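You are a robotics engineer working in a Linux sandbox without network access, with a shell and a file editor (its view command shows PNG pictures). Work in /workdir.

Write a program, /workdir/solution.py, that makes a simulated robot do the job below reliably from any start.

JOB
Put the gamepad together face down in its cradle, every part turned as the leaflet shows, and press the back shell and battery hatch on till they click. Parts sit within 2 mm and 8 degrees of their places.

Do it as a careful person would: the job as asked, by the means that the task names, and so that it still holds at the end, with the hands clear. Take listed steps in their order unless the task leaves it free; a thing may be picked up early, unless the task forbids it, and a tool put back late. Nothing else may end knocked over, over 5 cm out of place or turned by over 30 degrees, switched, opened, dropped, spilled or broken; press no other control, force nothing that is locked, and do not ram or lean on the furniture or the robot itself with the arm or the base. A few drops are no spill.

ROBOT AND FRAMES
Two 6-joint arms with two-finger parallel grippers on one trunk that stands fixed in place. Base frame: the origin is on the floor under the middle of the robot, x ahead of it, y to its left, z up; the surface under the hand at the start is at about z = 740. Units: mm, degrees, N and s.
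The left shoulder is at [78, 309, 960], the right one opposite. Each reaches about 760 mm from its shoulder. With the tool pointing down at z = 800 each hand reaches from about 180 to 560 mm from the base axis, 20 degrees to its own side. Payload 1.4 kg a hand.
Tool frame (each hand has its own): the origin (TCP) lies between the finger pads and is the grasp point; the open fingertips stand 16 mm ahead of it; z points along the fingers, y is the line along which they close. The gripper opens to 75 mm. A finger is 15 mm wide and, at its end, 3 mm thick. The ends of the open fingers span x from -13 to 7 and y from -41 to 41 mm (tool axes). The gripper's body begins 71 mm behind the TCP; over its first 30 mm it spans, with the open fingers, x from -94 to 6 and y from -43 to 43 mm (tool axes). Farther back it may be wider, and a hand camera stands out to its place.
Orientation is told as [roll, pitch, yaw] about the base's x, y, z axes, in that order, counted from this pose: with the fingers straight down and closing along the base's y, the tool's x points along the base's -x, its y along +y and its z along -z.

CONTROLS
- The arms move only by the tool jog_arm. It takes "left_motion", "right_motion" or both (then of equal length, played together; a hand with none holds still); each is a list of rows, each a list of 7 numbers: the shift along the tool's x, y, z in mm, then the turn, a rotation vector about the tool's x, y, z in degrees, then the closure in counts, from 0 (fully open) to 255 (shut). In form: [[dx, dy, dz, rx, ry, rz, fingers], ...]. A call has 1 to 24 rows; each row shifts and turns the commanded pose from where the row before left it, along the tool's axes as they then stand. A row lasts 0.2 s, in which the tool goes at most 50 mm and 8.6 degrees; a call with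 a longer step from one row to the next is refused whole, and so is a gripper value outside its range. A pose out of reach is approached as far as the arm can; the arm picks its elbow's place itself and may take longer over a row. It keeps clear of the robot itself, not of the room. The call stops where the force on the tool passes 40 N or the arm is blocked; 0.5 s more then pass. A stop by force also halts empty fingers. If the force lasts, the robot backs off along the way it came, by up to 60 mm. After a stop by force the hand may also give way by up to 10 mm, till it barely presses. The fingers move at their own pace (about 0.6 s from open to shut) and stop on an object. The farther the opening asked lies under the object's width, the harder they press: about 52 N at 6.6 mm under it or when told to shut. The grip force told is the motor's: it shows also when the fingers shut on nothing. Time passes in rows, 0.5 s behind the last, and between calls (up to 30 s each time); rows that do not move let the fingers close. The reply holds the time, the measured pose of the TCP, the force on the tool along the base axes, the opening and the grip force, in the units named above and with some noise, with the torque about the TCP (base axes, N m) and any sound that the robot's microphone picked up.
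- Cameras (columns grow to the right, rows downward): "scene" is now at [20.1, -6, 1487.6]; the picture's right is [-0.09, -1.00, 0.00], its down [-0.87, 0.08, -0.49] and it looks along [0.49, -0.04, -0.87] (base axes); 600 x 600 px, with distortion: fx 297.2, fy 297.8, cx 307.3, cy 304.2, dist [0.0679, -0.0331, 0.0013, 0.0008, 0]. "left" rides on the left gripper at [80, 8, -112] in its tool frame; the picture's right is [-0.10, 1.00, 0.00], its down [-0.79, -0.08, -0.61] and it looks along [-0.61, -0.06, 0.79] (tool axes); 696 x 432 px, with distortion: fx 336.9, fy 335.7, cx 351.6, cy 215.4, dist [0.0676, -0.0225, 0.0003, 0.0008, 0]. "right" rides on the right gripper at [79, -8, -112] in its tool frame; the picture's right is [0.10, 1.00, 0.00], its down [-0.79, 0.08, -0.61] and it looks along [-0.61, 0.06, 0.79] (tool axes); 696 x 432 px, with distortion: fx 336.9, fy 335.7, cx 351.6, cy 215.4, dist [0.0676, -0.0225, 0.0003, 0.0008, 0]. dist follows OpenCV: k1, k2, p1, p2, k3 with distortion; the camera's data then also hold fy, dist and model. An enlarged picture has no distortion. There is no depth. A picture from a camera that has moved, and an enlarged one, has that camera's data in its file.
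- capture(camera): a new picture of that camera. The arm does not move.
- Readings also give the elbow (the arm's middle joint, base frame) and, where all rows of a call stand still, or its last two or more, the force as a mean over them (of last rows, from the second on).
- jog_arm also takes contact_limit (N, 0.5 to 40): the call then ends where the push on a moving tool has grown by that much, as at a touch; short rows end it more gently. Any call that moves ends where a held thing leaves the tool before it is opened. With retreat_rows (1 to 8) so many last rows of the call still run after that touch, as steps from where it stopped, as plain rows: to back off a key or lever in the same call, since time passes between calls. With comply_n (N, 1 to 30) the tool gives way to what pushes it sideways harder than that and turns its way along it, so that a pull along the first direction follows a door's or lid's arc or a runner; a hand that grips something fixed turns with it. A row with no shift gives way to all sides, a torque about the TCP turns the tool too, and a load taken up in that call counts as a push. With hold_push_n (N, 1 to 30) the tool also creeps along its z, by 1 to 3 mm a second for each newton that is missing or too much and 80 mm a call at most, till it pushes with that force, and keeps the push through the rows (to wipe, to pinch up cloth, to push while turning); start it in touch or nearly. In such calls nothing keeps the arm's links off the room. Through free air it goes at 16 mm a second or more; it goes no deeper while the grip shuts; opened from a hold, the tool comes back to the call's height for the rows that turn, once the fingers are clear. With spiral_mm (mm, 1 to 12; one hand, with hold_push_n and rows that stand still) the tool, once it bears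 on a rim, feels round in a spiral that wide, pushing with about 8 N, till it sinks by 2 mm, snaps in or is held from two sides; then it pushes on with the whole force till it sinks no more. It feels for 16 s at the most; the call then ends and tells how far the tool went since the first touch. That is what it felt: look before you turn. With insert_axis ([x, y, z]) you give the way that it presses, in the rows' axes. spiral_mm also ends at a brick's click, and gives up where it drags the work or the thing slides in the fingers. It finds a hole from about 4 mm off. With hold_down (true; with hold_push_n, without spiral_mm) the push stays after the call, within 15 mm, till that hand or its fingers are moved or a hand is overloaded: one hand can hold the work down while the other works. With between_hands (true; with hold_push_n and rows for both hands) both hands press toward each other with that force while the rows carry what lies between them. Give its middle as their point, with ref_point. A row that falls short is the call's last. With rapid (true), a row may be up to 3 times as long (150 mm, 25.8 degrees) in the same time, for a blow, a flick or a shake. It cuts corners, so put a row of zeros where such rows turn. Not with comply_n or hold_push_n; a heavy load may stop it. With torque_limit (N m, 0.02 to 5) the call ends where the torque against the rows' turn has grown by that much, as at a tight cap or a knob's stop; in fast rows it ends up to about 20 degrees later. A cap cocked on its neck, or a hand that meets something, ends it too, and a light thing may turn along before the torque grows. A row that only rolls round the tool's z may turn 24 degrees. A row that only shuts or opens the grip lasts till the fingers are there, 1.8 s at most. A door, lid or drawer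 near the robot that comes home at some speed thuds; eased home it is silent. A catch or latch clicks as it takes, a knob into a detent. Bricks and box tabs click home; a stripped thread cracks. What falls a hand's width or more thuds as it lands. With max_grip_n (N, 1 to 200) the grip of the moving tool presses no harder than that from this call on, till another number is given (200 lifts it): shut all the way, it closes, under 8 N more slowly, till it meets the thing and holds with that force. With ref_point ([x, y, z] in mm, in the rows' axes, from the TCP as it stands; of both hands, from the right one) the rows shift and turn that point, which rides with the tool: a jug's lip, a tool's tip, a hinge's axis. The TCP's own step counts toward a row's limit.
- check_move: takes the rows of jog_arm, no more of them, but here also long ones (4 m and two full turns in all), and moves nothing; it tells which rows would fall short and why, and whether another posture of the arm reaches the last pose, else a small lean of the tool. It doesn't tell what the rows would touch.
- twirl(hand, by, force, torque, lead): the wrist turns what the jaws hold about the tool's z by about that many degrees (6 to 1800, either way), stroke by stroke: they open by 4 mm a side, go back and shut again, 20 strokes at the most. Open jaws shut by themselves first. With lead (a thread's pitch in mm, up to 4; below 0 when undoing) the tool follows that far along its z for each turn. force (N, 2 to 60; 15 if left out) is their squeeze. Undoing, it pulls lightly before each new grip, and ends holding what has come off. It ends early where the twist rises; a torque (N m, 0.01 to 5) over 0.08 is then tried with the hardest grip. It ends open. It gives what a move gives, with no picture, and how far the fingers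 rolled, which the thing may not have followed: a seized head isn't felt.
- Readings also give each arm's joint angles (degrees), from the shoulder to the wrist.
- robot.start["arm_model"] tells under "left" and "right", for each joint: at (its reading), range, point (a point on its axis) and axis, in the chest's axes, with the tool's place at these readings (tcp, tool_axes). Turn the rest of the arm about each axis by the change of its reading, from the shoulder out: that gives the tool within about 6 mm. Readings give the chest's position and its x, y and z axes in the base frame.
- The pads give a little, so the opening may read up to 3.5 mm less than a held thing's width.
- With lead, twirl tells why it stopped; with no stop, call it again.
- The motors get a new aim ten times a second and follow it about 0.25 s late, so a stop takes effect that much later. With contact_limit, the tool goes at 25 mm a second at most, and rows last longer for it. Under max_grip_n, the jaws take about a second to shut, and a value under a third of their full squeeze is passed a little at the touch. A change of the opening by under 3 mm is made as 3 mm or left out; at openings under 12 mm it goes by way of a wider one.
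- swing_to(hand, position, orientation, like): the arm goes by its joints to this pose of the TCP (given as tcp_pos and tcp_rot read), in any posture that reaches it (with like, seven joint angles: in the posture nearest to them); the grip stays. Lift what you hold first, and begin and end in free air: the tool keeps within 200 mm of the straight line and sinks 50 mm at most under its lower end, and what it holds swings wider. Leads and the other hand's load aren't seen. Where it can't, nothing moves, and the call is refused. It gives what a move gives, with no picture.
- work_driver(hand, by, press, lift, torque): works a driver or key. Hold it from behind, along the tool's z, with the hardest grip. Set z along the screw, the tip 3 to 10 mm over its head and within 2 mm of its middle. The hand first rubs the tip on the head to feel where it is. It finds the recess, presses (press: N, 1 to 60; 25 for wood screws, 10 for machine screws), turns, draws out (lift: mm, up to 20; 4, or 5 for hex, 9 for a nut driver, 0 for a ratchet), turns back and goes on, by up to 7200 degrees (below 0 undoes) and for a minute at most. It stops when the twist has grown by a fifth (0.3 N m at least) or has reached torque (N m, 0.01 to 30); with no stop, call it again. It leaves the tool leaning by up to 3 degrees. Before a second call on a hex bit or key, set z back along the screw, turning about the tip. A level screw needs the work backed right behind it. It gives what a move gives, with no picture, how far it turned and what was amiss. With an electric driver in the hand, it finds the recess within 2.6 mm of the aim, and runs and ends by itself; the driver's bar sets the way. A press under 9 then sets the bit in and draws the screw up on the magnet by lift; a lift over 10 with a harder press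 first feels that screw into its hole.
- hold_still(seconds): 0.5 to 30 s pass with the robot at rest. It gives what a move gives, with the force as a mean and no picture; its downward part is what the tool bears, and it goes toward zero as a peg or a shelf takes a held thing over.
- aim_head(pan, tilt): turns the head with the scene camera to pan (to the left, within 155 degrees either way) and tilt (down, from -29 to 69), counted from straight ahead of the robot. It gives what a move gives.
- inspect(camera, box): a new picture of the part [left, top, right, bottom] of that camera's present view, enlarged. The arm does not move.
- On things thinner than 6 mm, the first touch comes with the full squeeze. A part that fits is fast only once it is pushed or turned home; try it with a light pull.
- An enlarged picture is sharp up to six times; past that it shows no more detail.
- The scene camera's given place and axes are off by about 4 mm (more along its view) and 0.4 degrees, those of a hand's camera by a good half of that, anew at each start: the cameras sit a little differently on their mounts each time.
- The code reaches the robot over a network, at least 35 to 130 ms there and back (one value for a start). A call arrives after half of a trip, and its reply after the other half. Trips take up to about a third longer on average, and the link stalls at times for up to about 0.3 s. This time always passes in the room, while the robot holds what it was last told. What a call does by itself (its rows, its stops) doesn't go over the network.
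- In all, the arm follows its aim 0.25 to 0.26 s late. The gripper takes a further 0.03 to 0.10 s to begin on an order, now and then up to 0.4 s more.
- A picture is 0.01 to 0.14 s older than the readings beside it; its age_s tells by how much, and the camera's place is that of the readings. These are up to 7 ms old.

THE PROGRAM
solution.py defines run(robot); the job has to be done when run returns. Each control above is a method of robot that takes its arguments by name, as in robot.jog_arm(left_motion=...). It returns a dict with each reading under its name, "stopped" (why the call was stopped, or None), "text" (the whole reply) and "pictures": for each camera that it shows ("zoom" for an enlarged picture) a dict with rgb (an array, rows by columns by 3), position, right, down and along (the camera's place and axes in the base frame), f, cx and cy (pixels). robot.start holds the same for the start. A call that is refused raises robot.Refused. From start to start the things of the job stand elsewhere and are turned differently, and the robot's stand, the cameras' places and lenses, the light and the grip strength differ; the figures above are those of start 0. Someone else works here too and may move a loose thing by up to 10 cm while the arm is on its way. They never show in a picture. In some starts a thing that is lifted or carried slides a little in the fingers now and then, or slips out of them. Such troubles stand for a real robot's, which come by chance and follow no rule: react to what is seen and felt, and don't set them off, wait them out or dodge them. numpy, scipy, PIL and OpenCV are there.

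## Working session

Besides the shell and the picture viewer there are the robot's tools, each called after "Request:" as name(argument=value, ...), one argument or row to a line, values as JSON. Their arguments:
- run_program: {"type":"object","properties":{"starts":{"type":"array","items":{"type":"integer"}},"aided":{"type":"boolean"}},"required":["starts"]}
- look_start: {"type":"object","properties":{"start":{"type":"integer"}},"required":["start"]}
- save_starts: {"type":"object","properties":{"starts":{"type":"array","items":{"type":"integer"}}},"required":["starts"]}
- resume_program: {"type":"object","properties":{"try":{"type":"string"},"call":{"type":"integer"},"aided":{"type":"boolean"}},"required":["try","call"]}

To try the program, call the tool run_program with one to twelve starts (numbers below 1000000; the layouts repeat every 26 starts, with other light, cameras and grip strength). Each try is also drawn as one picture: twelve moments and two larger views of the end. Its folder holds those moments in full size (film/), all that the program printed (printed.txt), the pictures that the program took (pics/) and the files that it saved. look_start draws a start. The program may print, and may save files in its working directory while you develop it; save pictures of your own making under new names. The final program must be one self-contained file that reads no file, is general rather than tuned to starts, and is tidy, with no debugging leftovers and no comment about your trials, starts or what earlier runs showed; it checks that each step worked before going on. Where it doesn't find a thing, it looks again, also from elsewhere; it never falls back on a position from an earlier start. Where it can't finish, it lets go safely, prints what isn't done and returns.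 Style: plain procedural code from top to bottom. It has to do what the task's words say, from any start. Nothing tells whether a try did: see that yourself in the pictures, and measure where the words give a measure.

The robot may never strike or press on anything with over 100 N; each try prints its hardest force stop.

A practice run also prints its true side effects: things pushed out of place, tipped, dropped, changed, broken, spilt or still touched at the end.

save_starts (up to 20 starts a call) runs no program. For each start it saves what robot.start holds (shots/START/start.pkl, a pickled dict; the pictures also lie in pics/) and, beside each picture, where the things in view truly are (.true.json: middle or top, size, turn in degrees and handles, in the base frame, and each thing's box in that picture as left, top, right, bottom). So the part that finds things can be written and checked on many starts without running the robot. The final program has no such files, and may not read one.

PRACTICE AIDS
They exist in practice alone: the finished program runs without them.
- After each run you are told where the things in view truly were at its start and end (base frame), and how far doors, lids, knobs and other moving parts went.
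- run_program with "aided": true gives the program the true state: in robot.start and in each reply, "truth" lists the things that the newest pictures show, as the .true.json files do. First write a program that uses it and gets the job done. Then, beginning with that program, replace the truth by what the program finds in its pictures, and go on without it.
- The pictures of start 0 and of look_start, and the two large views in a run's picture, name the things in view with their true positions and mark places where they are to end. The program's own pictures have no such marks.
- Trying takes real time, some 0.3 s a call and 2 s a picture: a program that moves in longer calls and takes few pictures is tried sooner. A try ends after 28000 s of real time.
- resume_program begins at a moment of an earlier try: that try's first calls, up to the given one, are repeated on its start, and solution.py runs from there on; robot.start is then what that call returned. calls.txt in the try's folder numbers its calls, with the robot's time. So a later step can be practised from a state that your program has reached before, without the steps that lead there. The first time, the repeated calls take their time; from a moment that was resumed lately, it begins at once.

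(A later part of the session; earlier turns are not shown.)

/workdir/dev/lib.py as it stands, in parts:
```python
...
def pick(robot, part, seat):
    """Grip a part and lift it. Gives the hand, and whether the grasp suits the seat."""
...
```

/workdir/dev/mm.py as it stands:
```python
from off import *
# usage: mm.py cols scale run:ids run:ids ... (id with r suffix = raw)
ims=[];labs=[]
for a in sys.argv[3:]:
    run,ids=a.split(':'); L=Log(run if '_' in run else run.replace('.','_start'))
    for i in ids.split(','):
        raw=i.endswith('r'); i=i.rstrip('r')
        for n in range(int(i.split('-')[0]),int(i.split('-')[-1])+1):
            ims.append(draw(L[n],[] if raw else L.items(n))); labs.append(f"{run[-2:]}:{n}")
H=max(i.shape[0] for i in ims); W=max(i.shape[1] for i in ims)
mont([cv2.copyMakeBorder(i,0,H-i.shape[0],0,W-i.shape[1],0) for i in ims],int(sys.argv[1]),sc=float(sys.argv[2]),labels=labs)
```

Request:
run_program(
  starts=[0,3,4,6,7,9],
)

```text
start 0: the program ran to its end; ended at 696 s after 441 calls; force stops 0; side effects: gp menu0 is still touched; picture: runs/027_start0/film.png
truly, at the start (base frame, mm): pad button middle [373.0, 71.0, 757.0], turned -142.0 degrees; pad button middle [369.0, 248.0, 757.0], turned 126.0 degrees; pad button middle [615.0, 226.0, 757.0], turned 110.0 degrees; home button middle [534.0, -22.0, 757.0], turned 8.0 degrees; pad button middle [505.0, 213.0, 757.0], turned -83.0 degrees; large contact pad middle [550.0, 195.0, 759.0], turned -82.0 degrees; shoulder button middle [637.0, 255.0, 756.0], turned -3.0 degrees; rumble motor middle [397.0, -165.0, 758.0], turned -80.0 degrees; menu button middle [434.0, 247.0, 757.0], turned 6.0 degrees; large contact pad middle [550.0, 125.0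, 759.0], turned -102.0 degrees; shoulder button middle [603.0, 88.0, 756.0], turned 79.0 degrees; rumble motor middle [377.0, -230.0, 758.0], turned -138.0 degrees; direction pad middle [510.0, 254.0, 757.0], turned 42.0 degrees; small contact pad middle [615.0, 165.0, 759.0], turned -98.0 degrees; gamepad circuit board middle [600.0, -65.0, 760.0], turned -86.0 degrees; penlight cell middle [444.0, -201.0, 760.0], turned 96.0 degrees
truly, at the end (base frame, mm): pad button middle [472.0, 30.0, 759.0], turned -149.0 degrees; pad button middle [473.0, 3.0, 759.0], turned 180.0 degrees; pad button middle [460.0, 16.0, 759.0], turned -65.0 degrees; home button middle [534.0, -22.0, 757.0], turned 8.0 degrees; pad button middle [485.0, 17.0, 759.0], turned 51.0 degrees; menu button middle [463.0, -22.0, 834.0], turned 89.0 degrees; shoulder button middle [637.0, 255.0, 756.0], turned -3.0 degrees; rumble motor middle [397.0, -165.0, 758.0], turned -80.0 degrees; large contact pad middle [550.0, 125.0, 759.0], turned -102.0 degrees; shoulder button middle [603.0, 88.0, 756.0], turned 79.0 degrees; rumble motor middle [377.0, -230.0, 758.0], turned -138.0 degrees; gamepad circuit board middle [600.0, -65.0, 760.0], turned -86.0 degrees; penlight cell middle [450.0, -199.0, 758.0], turned 90.0 degrees; penlight cell middle [538.0, -166.0, 757.0], turned -120.0 degrees; gamepad back shell middle [583.0, -319.0, 760.0], turned -46.0 degrees; battery hatch middle [432.0, -320.0, 758.0], turned 35.0 degrees
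FAILED menu button the menu button could not be fitted
real 993 cpu 63

start 3: the program ran to its end; ended at 2076 s after 1209 calls; force stops 1, the hardest at 40 N; side effects: gp pad mid is still touched; picture: runs/027_start3/film.png
truly, at the start (base frame, mm): pad button middle [361.0, 226.0, 757.0], turned 25.0 degrees; pad button middle [361.0, -4.0, 757.0], turned 169.0 degrees; pad button middle [604.0, 254.0, 757.0], turned -22.0 degrees; home button middle [492.0, 248.0, 757.0], turned -164.0 degrees; pad button middle [457.0, 247.0, 757.0], turned -177.0 degrees; menu button middle [417.0, 246.0, 757.0], turned 93.0 degrees; large contact pad middle [550.0, 195.0, 759.0], turned -82.0 degrees; shoulder button middle [603.0, 95.0, 756.0], turned 111.0 degrees; rumble motor middle [428.0, -333.0, 758.0], turned 30.0 degrees; menu button middle [445.0, 210.0, 759.0], turned -90.0 degrees; large contact pad middle [550.0, 125.0, 759.0], turned -102.0 degrees; shoulder button middle [585.0, 34.0, 756.0], turned -125.0 degrees; rumble motor middle [378.0, -237.0, 758.0], turned 4.0 degrees; direction pad middle [539.0, 266.0, 757.0], turned 4.0 degrees; small contact pad middle [615.0, 165.0, 759.0], turned -98.0 degrees; gamepad circuit board middle [600.0, -65.0, 760.0], turned -86.0 degrees
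truly, at the end (base frame, mm): pad button middle [472.0, 29.0, 759.0], turned 13.0 degrees; pad button middle [472.0, 4.0, 759.0], turned -75.0 degrees; pad button middle [459.0, 16.0, 759.0], turned -64.0 degrees; home button middle [481.0, -29.0, 759.0], turned 129.0 degrees; pad button middle [485.0, 16.0, 759.0], turned 59.0 degrees; menu button middle [467.0, -40.0, 759.0], turned 91.0 degrees; large contact pad middle [474.0, -76.0, 768.0], turned 1.0 degrees; shoulder button middle [518.0, -68.0, 756.0], turned -91.0 degrees; rumble motor middle [428.0, -333.0, 758.0], turned 30.0 degrees; menu button middle [466.0, -18.0, 759.0], turned -90.0 degrees; large contact pad middle [473.0, 17.0, 768.0], turned -89.0 degrees; shoulder button middle [503.0, 12.0, 765.0], turned -90.0 degrees; rumble motor middle [378.0, -237.0, 758.0], turned 4.0 degrees; small contact pad middle [620.0, 164.0, 823.0], turned -98.0 degrees; gamepad circuit board middle [600.0, -65.0, 760.0], turned -86.0 degrees; penlight cell middle [506.0, -169.0, 757.0], turned 64.0 degrees
FAILED direction pad the direction pad could not be fitted
FAILED small pad the small pad could not be fitted
real 2434 cpu 161

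start 4: the program ran to its end; ended at 1443 s after 861 calls; force stops 0; side effects: gp pad mid is still touched; picture: runs/027_start4/film.png
truly, at the start (base frame, mm): pad button middle [344.0, -67.0, 747.0], turned -74.0 degrees; pad button middle [343.0, 166.0, 747.0], turned 120.0 degrees; pad button middle [537.0, -51.0, 757.0], turned -70.0 degrees; home button middle [618.0, -28.0, 757.0], turned 178.0 degrees; pad button middle [536.0, -15.0, 757.0], turned 106.0 degrees; menu button middle [411.0, 195.0, 757.0], turned 127.0 degrees; large contact pad middle [550.0, 145.0, 759.0], turned -82.0 degrees; shoulder button middle [531.0, 214.0, 756.0], turned -76.0 degrees; rumble motor middle [384.0, -262.0, 758.0], turned 16.0 degrees; menu button middle [623.0, 174.0, 757.0], turned -25.0 degrees; large contact pad middle [550.0, 75.0, 759.0], turned -102.0 degrees; shoulder button middle [620.0, 62.0, 756.0], turned -157.0 degrees; rumble motor middle [489.0, -301.0, 758.0], turned -165.0 degrees; direction pad middle [577.0, 211.0, 757.0], turned 64.0 degrees; small contact pad middle [615.0, 115.0, 759.0], turned -98.0 degrees; gamepad circuit board middle [600.0, -115.0, 760.0], turned -86.0 degrees
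truly, at the end (base frame, mm): pad button middle [472.0, -46.0, 759.0], turned 87.0 degrees; pad button middle [460.0, -33.0, 759.0], turned -6.0 degrees; home button middle [482.0, -79.0, 759.0], turned 154.0 degrees; pad button middle [485.0, -33.0, 759.0], turned 133.0 degrees; menu button middle [466.0, -69.0, 759.0], turned 90.0 degrees; large contact pad middle [473.0, -125.0, 768.0], turned -89.0 degrees; shoulder button middle [503.0, -121.0, 765.0], turned -91.0 degrees; rumble motor middle [384.0, -262.0, 758.0], turned 16.0 degrees; menu button middle [466.0, -90.0, 759.0], turned 90.0 degrees; large contact pad middle [473.0, -34.0, 768.0], turned -90.0 degrees; shoulder button middle [502.0, -39.0, 765.0], turned -91.0 degrees; rumble motor middle [489.0, -301.0, 758.0], turned -165.0 degrees; small contact pad middle [614.0, 116.0, 848.0], turned -98.0 degrees; gamepad circuit board middle [600.0, -115.0, 760.0], turned -86.0 degrees; penlight cell middle [450.0, -230.0, 758.0], turned -90.0 degrees; penlight cell middle [589.0, -238.0, 757.0], turned 17.0 degrees
FAILED small pad the small pad could not be fitted
real 1719 cpu 124

start 6: the program ran to its end; ended at 2126 s after 1236 calls; force stops 1, the hardest at 40 N; side effects: none; picture: runs/027_start6/film.png
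truly, at the start (base frame, mm): pad button middle [328.0, 103.0, 757.0], turned 37.0 degrees; pad button middle [314.0, 317.0, 757.0], turned -128.0 degrees; pad button middle [491.0, 34.0, 757.0], turned -12.0 degrees; home button middle [395.0, 230.0, 757.0], turned -112.0 degrees; pad button middle [480.0, 85.0, 757.0], turned 85.0 degrees; menu button middle [316.0, 249.0, 757.0], turned 58.0 degrees; large contact pad middle [500.0, 245.0, 759.0], turned -82.0 degrees; shoulder button middle [520.0, 95.0, 756.0], turned -68.0 degrees; rumble motor middle [321.0, -100.0, 758.0], turned -171.0 degrees; menu button middle [549.0, 147.0, 757.0], turned 60.0 degrees; large contact pad middle [500.0, 175.0, 759.0], turned -102.0 degrees; shoulder button middle [417.0, 130.0, 756.0], turned 84.0 degrees; rumble motor middle [337.0, -157.0, 758.0], turned -132.0 degrees; direction pad middle [568.0, 306.0, 757.0], turned 63.0 degrees; small contact pad middle [565.0, 215.0, 759.0], turned -98.0 degrees; gamepad circuit board middle [550.0, -15.0, 760.0], turned -86.0 degrees
truly, at the end (base frame, mm): pad button middle [424.0, 76.0, 759.0], turned 67.0 degrees; pad button middle [424.0, 51.0, 759.0], turned -90.0 degrees; pad button middle [411.0, 64.0, 759.0], turned -12.0 degrees; home button middle [434.0, 17.0, 759.0], turned -58.0 degrees; pad button middle [438.0, 63.0, 759.0], turned 76.0 degrees; menu button middle [317.0, 246.0, 757.0], turned 58.0 degrees; large contact pad middle [423.0, -29.0, 768.0], turned -90.0 degrees; shoulder button middle [455.0, 59.0, 765.0], turned -79.0 degrees; menu button middle [418.0, 28.0, 759.0], turned 90.0 degrees; large contact pad middle [424.0, 63.0, 768.0], turned -1.0 degrees; shoulder button middle [454.0,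 -23.0, 765.0], turned -79.0 degrees; direction pad middle [424.0, -29.0, 759.0], turned 0.0 degrees; gamepad circuit board middle [420.0, 18.0, 774.0], turned -90.0 degrees; gamepad back shell middle [404.0, 17.0, 779.0], turned -90.0 degrees; battery hatch middle [422.0, 17.0, 790.0], turned -90.0 degrees; purple small plug middle [553.0, 477.0, 749.0], turned 90.0 degrees
FAILED menu button the menu button could not be fitted
real 2854 cpu 197

start 7: the program ran to its end; ended at 2195 s after 1371 calls; force stops 3, the hardest at 40 N; side effects: none; picture: runs/027_start7/film.png
truly, at the start (base frame, mm): pad button middle [298.0, 218.0, 746.0], turned 73.0 degrees; pad button middle [416.0, 261.0, 757.0], turned -6.0 degrees; home button middle [561.0, 266.0, 757.0], turned -144.0 degrees; pad button middle [540.0, -48.0, 757.0], turned 139.0 degrees; menu button middle [706.0, 215.0, 747.0], turned 20.0 degrees; large contact pad middle [550.0, 195.0, 759.0], turned -82.0 degrees; shoulder button middle [614.0, 220.0, 756.0], turned 116.0 degrees; rumble motor middle [464.0, -354.0, 758.0], turned -160.0 degrees; menu button middle [448.0, 176.0, 757.0], turned 164.0 degrees; large contact pad middle [550.0, 125.0, 759.0], turned -102.0 degrees; shoulder button middle [567.0, 74.0, 756.0], turned -76.0 degrees; rumble motor middle [513.0, -356.0, 758.0], turned -142.0 degrees; direction pad middle [488.0, 239.0, 757.0], turned -153.0 degrees; small contact pad middle [615.0, 165.0, 759.0], turned -98.0 degrees; gamepad circuit board middle [600.0, -65.0, 760.0], turned -86.0 degrees; penlight cell middle [450.0, -180.0, 758.0], turned -90.0 degrees
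truly, at the end (base frame, mm): pad button middle [476.0, 33.0, 766.0], turned -150.0 degrees; pad button middle [475.0, 8.0, 765.0], turned 29.0 degrees; home button middle [482.0, -26.0, 763.0], turned -174.0 degrees; pad button middle [488.0, 20.0, 765.0], turned -118.0 degrees; large contact pad middle [471.0, -71.0, 770.0], turned -3.0 degrees; shoulder button middle [502.0, -68.0, 767.0], turned -113.0 degrees; rumble motor middle [430.0, 39.0, 775.0], turned -93.0 degrees; menu button middle [468.0, -13.0, 764.0], turned -93.0 degrees; large contact pad middle [475.0, 20.0, 775.0], turned -94.0 degrees; shoulder button middle [505.0, 13.0, 771.0], turned -105.0 degrees; rumble motor middle [423.0, -87.0, 770.0], turned -95.0 degrees; gamepad circuit board middle [469.0, -26.0, 778.0], turned -94.0 degrees; penlight cell middle [638.0, -185.0, 757.0], turned 43.0 degrees; gamepad back shell middle [427.0, -192.0, 772.0], turned -147.0 degrees; battery hatch middle [361.0, -210.0, 758.0], turned -26.0 degrees; purple small plug middle [603.0, 427.0, 749.0], turned 90.0 degrees
FAILED back shell the back shell could not be fitted
FAILED cell the cell could not be fitted
FAILED cell the cell could not be fitted
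FAILED hatch the hatch could not be fitted
real 3495 cpu 300

start 9: the program ran to its end; ended at 3096 s after 2311 calls; force stops 1, the hardest at 40 N; side effects: gp back is still touched; picture: runs/027_start9/film.png
truly, at the start (base frame, mm): pad button middle [424.0, 325.0, 757.0], turned -29.0 degrees; pad button middle [363.0, 270.0, 757.0], turned 114.0 degrees; pad button middle [460.0, 403.0, 757.0], turned 75.0 degrees; home button middle [615.0, 201.0, 757.0], turned 117.0 degrees; pad button middle [542.0, 96.0, 757.0], turned -178.0 degrees; menu button middle [651.0, 355.0, 757.0], turned -4.0 degrees; large contact pad middle [550.0, 345.0, 759.0], turned -82.0 degrees; shoulder button middle [538.0, 20.0, 756.0], turned -108.0 degrees; rumble motor middle [674.0, -56.0, 752.0], turned -74.0 degrees; menu button middle [498.0, 249.0, 757.0], turned 4.0 degrees; large contact pad middle [550.0, 277.0, 759.0], turned -102.0 degrees; shoulder button middle [560.0, -82.0, 756.0], turned -76.0 degrees; rumble motor middle [400.0, -204.0, 758.0], turned 62.0 degrees; direction pad middle [628.0, 401.0, 757.0], turned 7.0 degrees; small contact pad middle [615.0, 315.0, 759.0], turned -98.0 degrees; gamepad circuit board middle [600.0, 85.0, 760.0], turned -86.0 degrees
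truly, at the end (base frame, mm): pad button middle [475.0, 179.0, 759.0], turned -41.0 degrees; pad button middle [474.0, 154.0, 759.0], turned 151.0 degrees; pad button middle [461.0, 167.0, 759.0], turned 136.0 degrees; home button middle [482.0, 120.0, 759.0], turned 118.0 degrees; pad button middle [487.0, 166.0, 759.0], turned -159.0 degrees; large contact pad middle [472.0, 74.0, 768.0], turned 177.0 degrees; shoulder button middle [504.0, 160.0, 766.0], turned -89.0 degrees; rumble motor middle [425.0, 59.0, 767.0], turned -91.0 degrees; menu button middle [498.0, 244.0, 754.0], turned -5.0 degrees; large contact pad middle [474.0, 166.0, 768.0], turned -1.0 degrees; shoulder button middle [502.0, 79.0, 765.0], turned -90.0 degrees; rumble motor middle [400.0, -203.0, 758.0], turned 62.0 degrees; direction pad middle [471.0, 74.0, 759.0], turned -1.0 degrees; small contact pad middle [474.0, 121.0, 767.0], turned -91.0 degrees; gamepad circuit board middle [529.0, 148.0, 765.0], turned -88.0 degrees; penlight cell middle [542.0, 149.0, 765.0], turned 92.0 degrees
FAILED menu button the menu button could not be fitted
FAILED menu button the menu button could not be fitted
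FAILED small pad the small pad could not be fitted
FAILED motor the motor could not be fitted
FAILED back shell the back shell could not be fitted
FAILED cell the cell could not be fitted
FAILED cell the cell could not be fitted
FAILED hatch the hatch could not be fitted
real 4807 cpu 524
```

```bash
cd /workdir; cat > dev/ev.py <<'E'
import sys,glob,re
for f in sorted(glob.glob(f'/workdir/runs/{sys.argv[1]}*/notes.txt')):
    out=[]
    for l in open(f):
        w=l.split()
        if len(w)<2 or not l.startswith('c'): continue
        if w[1]=='STEP': out.append(f"\n{w[0]} {' '.join(w[2:])[:8]}:")
        elif w[1]=='plan': last=w[4][0] if w[3] in('button','pad','board','shell') else w[3][0]
        elif w[1]=='closed': out.append('pick'+last.upper())
        elif w[1] in('BLOCKED','SLID','NOT','put','press'): out.append(w[1]+(w[0] if w[1]!='BLOCKED' else ''))
        elif w[1] in('TROUBLE','FAILED','STOPPED'): out.append(f"[{w[0]} {w[1][0]} {' '.join(w[2:])[:48]}]")
        elif w[1]=='candidate' and out and out[-1]!='survey': out.append('survey')
    txt=' '.join(out).split('\n')
    print(f.split('/')[-2], ' '.join(t.split(':')[0].split(' ',1)[1][:3] for t in txt[1:] if re.fullmatch(r'[^:]*: pick[LR] ?',t)))
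    for t in txt[1:]:
        if not re.fullmatch(r'[^:]*: pick[LR] ?',t): print('  ',re.sub(r'(BLOCKED ?)+',lambda m:'B%d '%m[0].count('BLOCKED'),t)[:int(sys.argv[2]) if len(sys.argv)>2 else 420])
E
python3 dev/ev.py 027
```

```text
027_start0 yel gre red
   c170 purple b: pickL SLIDc187 
   c205 menu but: pickL B6 putc312 pickL putc338 pickL SLIDc380 B1 SLIDc391 B1 SLIDc406 B1 SLIDc422 B1 [c423 T a pose is out of reach] [c426 T there is no place to put the menu button down] [c429 T there is no place to put the menu button down] [c431 T there is no place to put the menu button down] [c433 T there is no place to put the menu button down] [c435 T there is no place to put the menu button down] [c437 T there
027_start3 yel gre red pur men whi sho lar
   c206 menu but: pickL SLIDc228 B1 [c239 T a pose is out of reach] putc242 SLIDc244 pickL putc266 pickL putc290 [c314 T the fingers met something on their way to the me] [c335 T the fingers met something on their way to the me] [c355 T the fingers met something on their way to the me] [c377 T the fingers met something on their way to the me] [c400 T the fingers met something on their way to the me] [c417 T the fingers 
   c522 directio: pickL NOTc560 pickR [c577 T the fingers did not close on the direction pad] pickR [c596 T the fingers did not close on the direction pad] pickR [c618 T the fingers did not close on the direction pad] pickR [c639 T the fingers did not close on the direction pad] pickR [c657 T the fingers did not close on the direction pad] pickR [c675 T the fingers did not close on the direction pad] pickR [c694 T the f
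   c781 shoulder: pickL [c804 S stopped in row 4 (left hand): the force on the t] [c804 T the arm was stopped] putc807 pickR B5 
   c955 large pa: pickL B6 putc1083 pickL 
   c1175 small pa: pickL [c1190 T there is no place to put the small pad down] [c1193 T there is no place to put the small pad down] [c1195 T there is no place to put the small pad down] [c1197 T there is no place to put the small pad down] [c1199 T there is no place to put the small pad down] [c1201 T there is no place to put the small pad down] [c1203 T there is no place to put the small pad down] [c1205 T there is no
027_start4 yel gre red men whi dir sho lar
   c168 purple b: pickR putc186 pickR 
   c274 menu but: pickL B6 putc388 pickR putc412 [c434 T the fingers met something on their way to the me] [c453 T the fingers met something on their way to the me] [c471 T the fingers met something on their way to the me] [c493 T the fingers met something on their way to the me] [c510 T the fingers met something on their way to the me] [c532 T the fingers met something on their way to the me] [c551 T the fingers met so
   c694 shoulder: pickL putc710 pickR 
   c779 large pa: pickL B1 
   c827 small pa: pickL SLIDc841 [c841 T there is no place to put the small pad down] [c844 T there is no place to put the small pad down] [c847 T there is no place to put the small pad down] [c849 T there is no place to put the small pad down] [c851 T there is no place to put the small pad down] [c853 T there is no place to put the small pad down] [c855 T there is no place to put the small pad down] [c857 T there is no
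027_start6 yel gre red pur men whi dir sho sho lar sma mot mot cir
   c226 menu but: survey [c252 T the menu button is not where it was] pickL [c275 T the fingers did not close on the menu button] pickL [c294 T the fingers did not close on the menu button] pickL [c316 T the fingers did not close on the menu button] pickL [c334 T the fingers did not close on the menu button] [c355 T no grasp of the menu button was settled on] pickL [c382 T the fingers did not close on the menu button] p
   c620 large pa: pickL SLIDc635 
   c798 back she: pickR pressc827 NOTc837 [c844 T the back shell is not where it was] survey [c902 T no grasp of the back shell was settled on] [c908 S stopped in row 8 (left hand): the force on the t] [c908 T the arm was stopped] pickL pressc952 
   c964 cell: [c965 S stopped in row 19 (right hand): the arm was bloc] [c965 T the arm was stopped] pickR 
   c1015 cell: pickR putc1034 pickL 
   c1083 hatch: [c1104 T the fingers met something on their way to the ha] [c1127 T the fingers met something on their way to the ha] [c1150 T the fingers met something on their way to the ha] [c1173 T the fingers met something on their way to the ha] pickR pressc1220
027_start7 yel red whi sho lar mot mot
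   c95 green bu: pickL putc111 pickL B3 
   c220 purple b: pickL SLIDc239 
   c256 menu but: pickL B1 
   c303 menu but: pickL [c318 T the fingers did not close on the menu button] survey pickL putc350 pickL 
   c427 directio: pickL B1 
   c512 shoulder: pickL putc526 pickR 
   c599 large pa: pickL SLIDc616 
   c633 small pa: [c648 T the fingers met something on their way to the sm] pickL putc666 pickR 
   c777 circuit : pickR SLIDc791 
   c809 back she: pickR pressc842 NOTc852 [c866 T no grasp of the back shell was settled on] [c874 T the back shell is not where it was] [c881 S stopped in row 5 (right hand): the force on the ] [c881 T the arm was stopped] pickR pressc922 NOTc932 [c939 S stopped in row 8 (right hand): the force on the ] [c939 T the arm was stopped] pickR pressc980 NOTc991 [c1000 S stopped in row 10 (right hand): the arm was bloc] [c100
   c1173 cell: [c1180 S stopped in row 5 (right hand): the force on the ] [c1180 T the arm was stopped] survey [c1199 T no grasp reaches the cell] [c1203 T no grasp reaches the cell] [c1207 T no grasp reaches the cell] [c1214 T no grasp reaches the cell] [c1219 T no grasp reaches the cell] [c1223 T no grasp reaches the cell] [c1227 T no grasp reaches the cell] [c1231 T no grasp reaches the cell] [c1235 T no grasp reache
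   c1237 cell: [c1239 T no grasp reaches the cell] [c1243 T no grasp reaches the cell] [c1247 T no grasp reaches the cell] [c1251 T no grasp reaches the cell] [c1255 T no grasp reaches the cell] [c1259 T no grasp reaches the cell] [c1263 T no grasp reaches the cell] [c1267 T no grasp reaches the cell] [c1271 T no grasp reaches the cell] [c1275 T no grasp reaches the cell] [c1277 F the cell could not be fitted] 
   c1277 hatch: survey [c1325 T no grasp reaches the hatch] [c1331 T no grasp reaches the hatch] [c1335 T no grasp reaches the hatch] [c1339 T no grasp reaches the hatch] [c1343 T no grasp reaches the hatch] [c1347 T no grasp reaches the hatch] [c1353 T no grasp reaches the hatch] [c1357 T no grasp reaches the hatch] [c1361 T no grasp reaches the hatch] [c1367 T no grasp reaches the hatch] [c1369 F the hatch could not b
027_start9 yel gre red pur whi dir sho lar lar mot cir
   c194 menu but: [c196 T no grasp reaches the menu button] [c205 T the menu button is not where it was] [c215 T no grasp reaches the menu button] [c221 T no grasp reaches the menu button] [c230 T no grasp reaches the menu button] [c236 T no grasp reaches the menu button] [c245 T no grasp reaches the menu button] [c251 T no grasp reaches the menu button] [c260 T no grasp reaches the menu button] [c270 T no grasp reaches
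   c273 menu but: [c276 T no grasp reaches the menu button] [c285 T no grasp reaches the menu button] [c291 T no grasp reaches the menu button] [c300 T no grasp reaches the menu button] [c306 T no grasp reaches the menu button] [c315 T no grasp reaches the menu button] [c325 T no grasp reaches the menu button] [c331 T no grasp reaches the menu button] [c340 T no grasp reaches the menu button] [c346 T no grasp reaches th
   c459 shoulder: pickL B6 putc575 pickL 
   c696 small pa: pickL putc716 pickL NOTc764 [c766 T no grasp reaches the small pad] [c770 T no grasp reaches the small pad] [c774 T no grasp reaches the small pad] [c778 T no grasp reaches the small pad] [c782 T no grasp reaches the small pad] [c786 T no grasp reaches the small pad] [c790 T no grasp reaches the small pad] [c794 T no grasp reaches the small pad] [c796 F the small pad could not be fitted] 
   c796 motor: pickR [c813 T the fingers did not close on the motor] pickR [c833 T the fingers did not close on the motor] pickR [c856 T the fingers did not close on the motor] pickR [c876 T the fingers did not close on the motor] pickR [c895 T the fingers did not close on the motor] pickR [c914 T the fingers did not close on the motor] pickR [c936 T the fingers did not close on the motor] pickR SLIDc956 putc956 pickR [
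   c1097 back she: pickR pressc1135 [c1137 T a pose is out of reach] [c1154 T the fingers met something on their way to the ba] pickL pressc1187 NOTc1196 survey [c1308 T no back shell was found] survey [c1412 T no back shell was found] survey [c1516 T no back shell was found] survey [c1620 T no back shell was found] survey [c1724 T no back shell was found] survey [c1828 T no back shell was found] survey [c1932 T no back
   c1934 cell: [c1949 T no grasp of the cell was settled on] [c1966 T no grasp of the cell was settled on] [c1984 T no grasp of the cell was settled on] [c2002 T no grasp of the cell was settled on] [c2019 T no grasp of the cell was settled on] [c2025 S stopped in row 21 (left hand): the force on the ] [c2025 T the arm was stopped] [c2054 T the fingers met something on their way to the ce] [c2076 T the fingers met somet
   c2121 cell: pickL NOTc2156 survey [c2171 T no grasp reaches the cell] [c2175 T no grasp reaches the cell] [c2179 T no grasp reaches the cell] [c2183 T no grasp reaches the cell] [c2187 T no grasp reaches the cell] [c2191 T no grasp reaches the cell] [c2195 T no grasp reaches the cell] [c2199 T no grasp reaches the cell] [c2203 T no grasp reaches the cell] [c2205 F the cell could not be fitted] 
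   c2205 hatch: pickR pressc2248 NOTc2260 [c2267 T the hatch is not where it was] [c2274 T no grasp reaches the hatch] [c2280 T no grasp reaches the hatch] [c2284 T no grasp reaches the hatch] [c2289 T no grasp reaches the hatch] [c2294 T no grasp reaches the hatch] [c2298 T no grasp reaches the hatch] [c2302 T no grasp reaches the hatch] [c2306 T no grasp reaches the hatch] [c2309 F the hatch could not be fitted]
```

```bash
cd /workdir; cat > dev/nt.sh <<'E'
#!/bin/bash
# nt.sh RUN.START from to [filter-out regex]
r=${1%.*}; s=${1#*.}
awk -v a=$2 -v b=$3 '{c=substr($1,2)+0} c>=a&&c<=b' /workdir/runs/${r}_start$s/notes.txt | grep -vE "^c[0-9]+ +(step|candidate${4:+|$4}) " | cut -c1-${W:-200}
E
chmod +x dev/nt.sh; dev/nt.sh 027.0 205 250; dev/nt.sh 027.0 312 392 "sink|dipped|base"
```

```text
c205 base #67 support=0.67 off=[0.36 -0.16 0.06 0.07 -0.01 -0.19] total=[-0.16 0.36 0.06 0.07 -0.01 0.41]
c205 SEAT purple button #67 score=0.40 off=[0.3 -0.23 -0 0.03 0 -0.02] free=0.44 free_off=[-0.02 -1.14 4.43 -5.57 -1.11 0.27]
c205 STEP menu button
c207   flat score=0.55 free=0.57 tilt=[-0.08 -0.71 0] dz=0.34
c207 examine menu button #68 score=0.57 off=[-2.34 2.67 -0.04 0.36 -0.33 -0.84] T=[676.78 92.77 746.09 0 0.01 173.15] up=[0 0 1]
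c207 plan menu button left True cost=10.03 pick=6.12 lift=2.50 width=15.00 q=[-20.34 73.25 45.69 20.46 82.09 -13.97] lean=[-40 -0]
c210   flat score=0.54 free=0.54 tilt=[0.11 0.09 -0] dz=0.38
c210 examine menu button #69 score=0.54 off=[0.58 -0.42 -0 0 0 0.19] T=[677.36 92.35 746.08 0.01 0 173.34] up=[0 0 1]
c210 plan menu button left True cost=9.96 pick=6.05 lift=2.50 width=15.00 q=[-20.38 73.57 45.04 20.83 81.94 -14.15] lean=[-40 -0]
c217 before closing #70 off=[0.12 0.03 -1.33 0.13 0.1 0.07] gap=27.30
c218 closed 14.40 15.00 force=9.50
c220 held #71 score=0.30 off=[0.34 0.15 0.21 -0.01 1.97 0.03] free=0.40 slid=[-0.18 0.1 1.29 0.23 -1.16 -0.2]
c220 insert menu button cost=4.29 lift=1.63 q=[-45.5 44.98 96.96 4.3 62.85 -40.7]
c222 base #72 support=0.50 off=[-3.34 0.11 -0.2 -0.01 0.31 -0.07] total=[-3.34 0.11 -0.2 -0.01 0.31 -0.07]
c222 held #72 score=0.37 off=[0.41 0.09 0.25 0.05 -0.68 -0.07] free=0.39 slid=[0.03 0.07 0.98 0.45 -0.75 -0.43]
c222 observed [3.57 -2.46 20.17 -0.45 -3.19 -0.03]
c224 base #73 support=0.51 off=[0.27 -0.11 -0 0.05 0.14 0.11] total=[-3.08 0.01 -0 0.05 0.14 0.04]
c224 held #73 score=0.36 off=[0.37 0.12 0.38 -0.03 -0.53 0.03] free=0.37 slid=[-9.43 0.98 -3.54 -0.27 -26.47 -0.59]
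c224 observed [0.4 -0.57 9.21 -0.41 0.09 -0.09]
c230 base #74 support=0.51 off=[1.46 0.11 0.1 0 0.24 0.13] total=[-1.62 0.12 0.1 0 0.24 0.16]
c230 held #74 score=0.37 off=[0.38 0.11 0.36 0.02 -0.48 -0.01] free=0.37 slid=[-9.35 1.02 -3.89 -0.64 -28.39 -0.61]
c230 observed [-0.17 -1.16 10.37 -0.68 -0.23 0.1]
c234 dipped [-0.09 0.49 4.88 0.18 -0.24 -0.65]
c234   sink 3.25
c235   sink 2.88
c236   sink 2.72
c238 base #75 support=0.38 off=[-1.7 0.46 -0.37 -0.12 -0.2 0.22] total=[-3.31 0.58 -0.37 -0.12 -0.2 0.38]
c238 held #75 score=0.33 off=[0.57 0.07 0.15 -0.07 -0 0.04] free=0.38 slid=[-5.2 1.22 -5.34 -0.35 14.52 -0.36]
c238 observed [1.69 -0.28 4.52 0.35 0.62 -0.85]
c238 BLOCKED
c241 base #76 support=0.51 off=[-0.04 -0.69 -0.11 0.08 0.25 -0.07] total=[-3.36 -0.11 -0.11 0.08 0.25 0.31]
c241 held #76 score=0.38 off=[0.38 0.08 0.35 0.03 -0.44 -0.03] free=0.41 slid=[-0.21 0.06 1.4 0.1 -1.09 -0.17]
c241 observed [1.82 -0.82 9.36 -0.81 -1.31 0.13]
c243 base #77 support=0.51 off=[1.64 0.34 0.18 0.07 0.14 0.21] total=[-1.72 0.23 0.18 0.07 0.14 0.52]
c243 held #77 score=0.34 off=[0.52 0.09 0.21 -0.01 0.05 0.01] free=0.40 slid=[-6.3 1.17 -4.93 -0.12 3.46 -0.59]
c243 observed [-0.69 -1.75 9.31 -0.09 -0.43 -1.82]
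c247 dipped [-0.37 0.21 5.71 -0.98 -0.72 1.04]
c247   sink 4.08
c248   sink 2.49
c249   sink 2.30
c312 put down cost=10.48 pose=[378.43 -4.79 756.1 15.69 -0 179.31] lift=0.41
c314 held #91 score=0.44 off=[0.33 0.12 0.39 -0.01 -0.52 0.03] free=0.48 slid=[-0.15 0.07 1.24 0.08 -0.9 0.03]
c322   flat score=0.61 free=0.56 tilt=[1.09 -0.92 0] dz=-0.83
c322 examine menu button #92 score=0.56 off=[8.54 -0.27 -4.58 0 80.6 0.12] T=[387.8 -7.37 754.48 -127.1 -0.45 -127.07] up=[1 0 -0]
c322 plan menu button left False cost=19.08 pick=1.35 lift=0.00 width=15.00 q=[-39.72 57.83 67.91 52.53 91.25 -43.32] lean=[0.01 -0]
c325   flat score=0.43 free=0.45 tilt=[0.02 0.15 -0] dz=-2.03
c325 examine menu button #93 score=0.45 off=[1.42 -0.54 0.01 0 -0.01 -1.03] T=[389.22 -7.92 754.48 126.96 -0.7 126.96] up=[1 0 -0]
c325 plan menu button left False cost=18.61 pick=0.88 lift=0.00 width=15.00 q=[-39.75 58.32 66.94 53 91.24 -42.32] lean=[0 -0]
c335 before closing #94 off=[0.63 -0.11 -0.47 -0.1 -0.12 -0.04] gap=26.90
c336 closed 15.10 15.00 force=16.00
c338 held #95 score=0.16 off=[0.06 -0.46 -0.02 0.05 0.03 -0.09] free=0.19 slid=[1.3 -1.02 -0.26 0.39 9.33 -1.1]
c338 put down cost=17.79 pose=[388.43 -4.85 754.47 23.51 -87.75 23.51] lift=0.30
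c341 held #96 score=0.19 off=[1.01 -0.65 0.24 0.11 -0.36 -0.2] free=0.26 slid=[-0.11 -1.54 -0.19 0.73 -10.54 -0.46]
c349   flat score=0.65 free=0.62 tilt=[6.08 1.74 -0] dz=0.61
c349 examine menu button #97 score=0.62 off=[-0.84 3.12 -0.84 0.27 0.49 11.41] T=[389.2 -3.68 754.47 32.14 -85.76 32.17] up=[1 -0 0]
c349 plan menu button left True cost=13.43 pick=3.35 lift=2.73 width=15.00 q=[-63.23 63.27 74.72 51.52 52.58 68.52] lean=[39.98 0.01]
c353   flat score=0.61 free=0.67 tilt=[-0.01 2.2 0] dz=4.64
c353 examine menu button #98 score=0.67 off=[-0.22 -0.81 0 -0.01 0.03 -0.24] T=[388.98 -4.49 754.47 31.95 -85.78 31.98] up=[1 -0 0]
c353 plan menu button left True cost=13.98 pick=3.89 lift=2.72 width=15.00 q=[-63.31 63.22 74.79 51.37 52.58 68.72] lean=[39.96 0]
c361 before closing #99 off=[0.22 0.6 0.34 -0.43 -0.09 -0.08] gap=26.80
c362 closed 14.30 15.00 force=12.20
c364 held #100 score=0.78 off=[-0.09 0.02 -0.14 0.03 -1.55 -0.07] free=0.79 slid=[0.18 0.04 -0.59 0.01 -1.73 -0.14]
c364 insert menu button cost=12.42 lift=5.20 q=[-47.58 43.98 103.97 -6.97 57.56 -39.46]
c367 held #101 score=0.33 off=[-0.07 -0.02 0.03 0.03 -0.84 -0.05] free=0.39 slid=[0.21 0.03 -0.4 0.21 13.79 0.06]
c367 observed [5.58 -0.9 21.37 -0.44 0.31 0.25]
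c369 held #102 score=0.33 off=[-0.09 -0.03 -0.03 0.08 -1.26 -0.1] free=0.40 slid=[0.51 0.08 -0.75 0.24 16.92 -0.03]
c369 observed [2.3 -2.92 12.93 -0.57 -0.68 -0.04]
c375 held #103 score=0.28 off=[-0.16 -0.03 -0.09 0.09 -2.32 -0.12] free=0.31 slid=[0.78 0.07 -1.08 -0.26 16.78 0.56]
c375 observed [1.29 -2.3 13 -0.34 -1.83 -0.28]
c380 held #104 score=0.27 off=[0.04 0 0.01 -0.05 0.03 0.08] free=0.64 slid=[-2.56 -0.17 -0.92 0.07 -18.11 0.07]
c380 SLID
c380 observed [1.48 0.65 8.76 -0.32 -16.98 0.56]
c380 BLOCKED
c383 held #105 score=0.41 off=[1.47 0.05 0.25 -0.02 -0.81 -0.03] free=0.26 slid=[2.18 0.19 0.54 -0.06 25.61 0.03]
c383 observed [-1.34 -0.13 6.44 -0.38 -1.39 0.2]
c387 held #106 score=0.25 off=[2.99 0.12 0.76 -0.05 1.9 -0.01] free=0.35 slid=[3.11 0.22 -0.17 -0.03 16.85 0.06]
c387 observed [-2.25 -0.38 7.04 -0.25 0.73 -0.09]
c391 held #107 score=0.23 off=[2.98 0.1 0.7 -0.03 1.93 -0.04] free=0.38 slid=[-3.16 -1.51 -4.96 0.5 0.86 0.48]
c391 SLID
c391 observed [3.26 -1.45 13.7 0.02 -0.79 -1.14]
c391 BLOCKED
```

```bash
cd /workdir/dev; python3 mm.py 3 0.66 027.0:73,74,75,77,78,81,101,104,105
```

```text
(no output)
```

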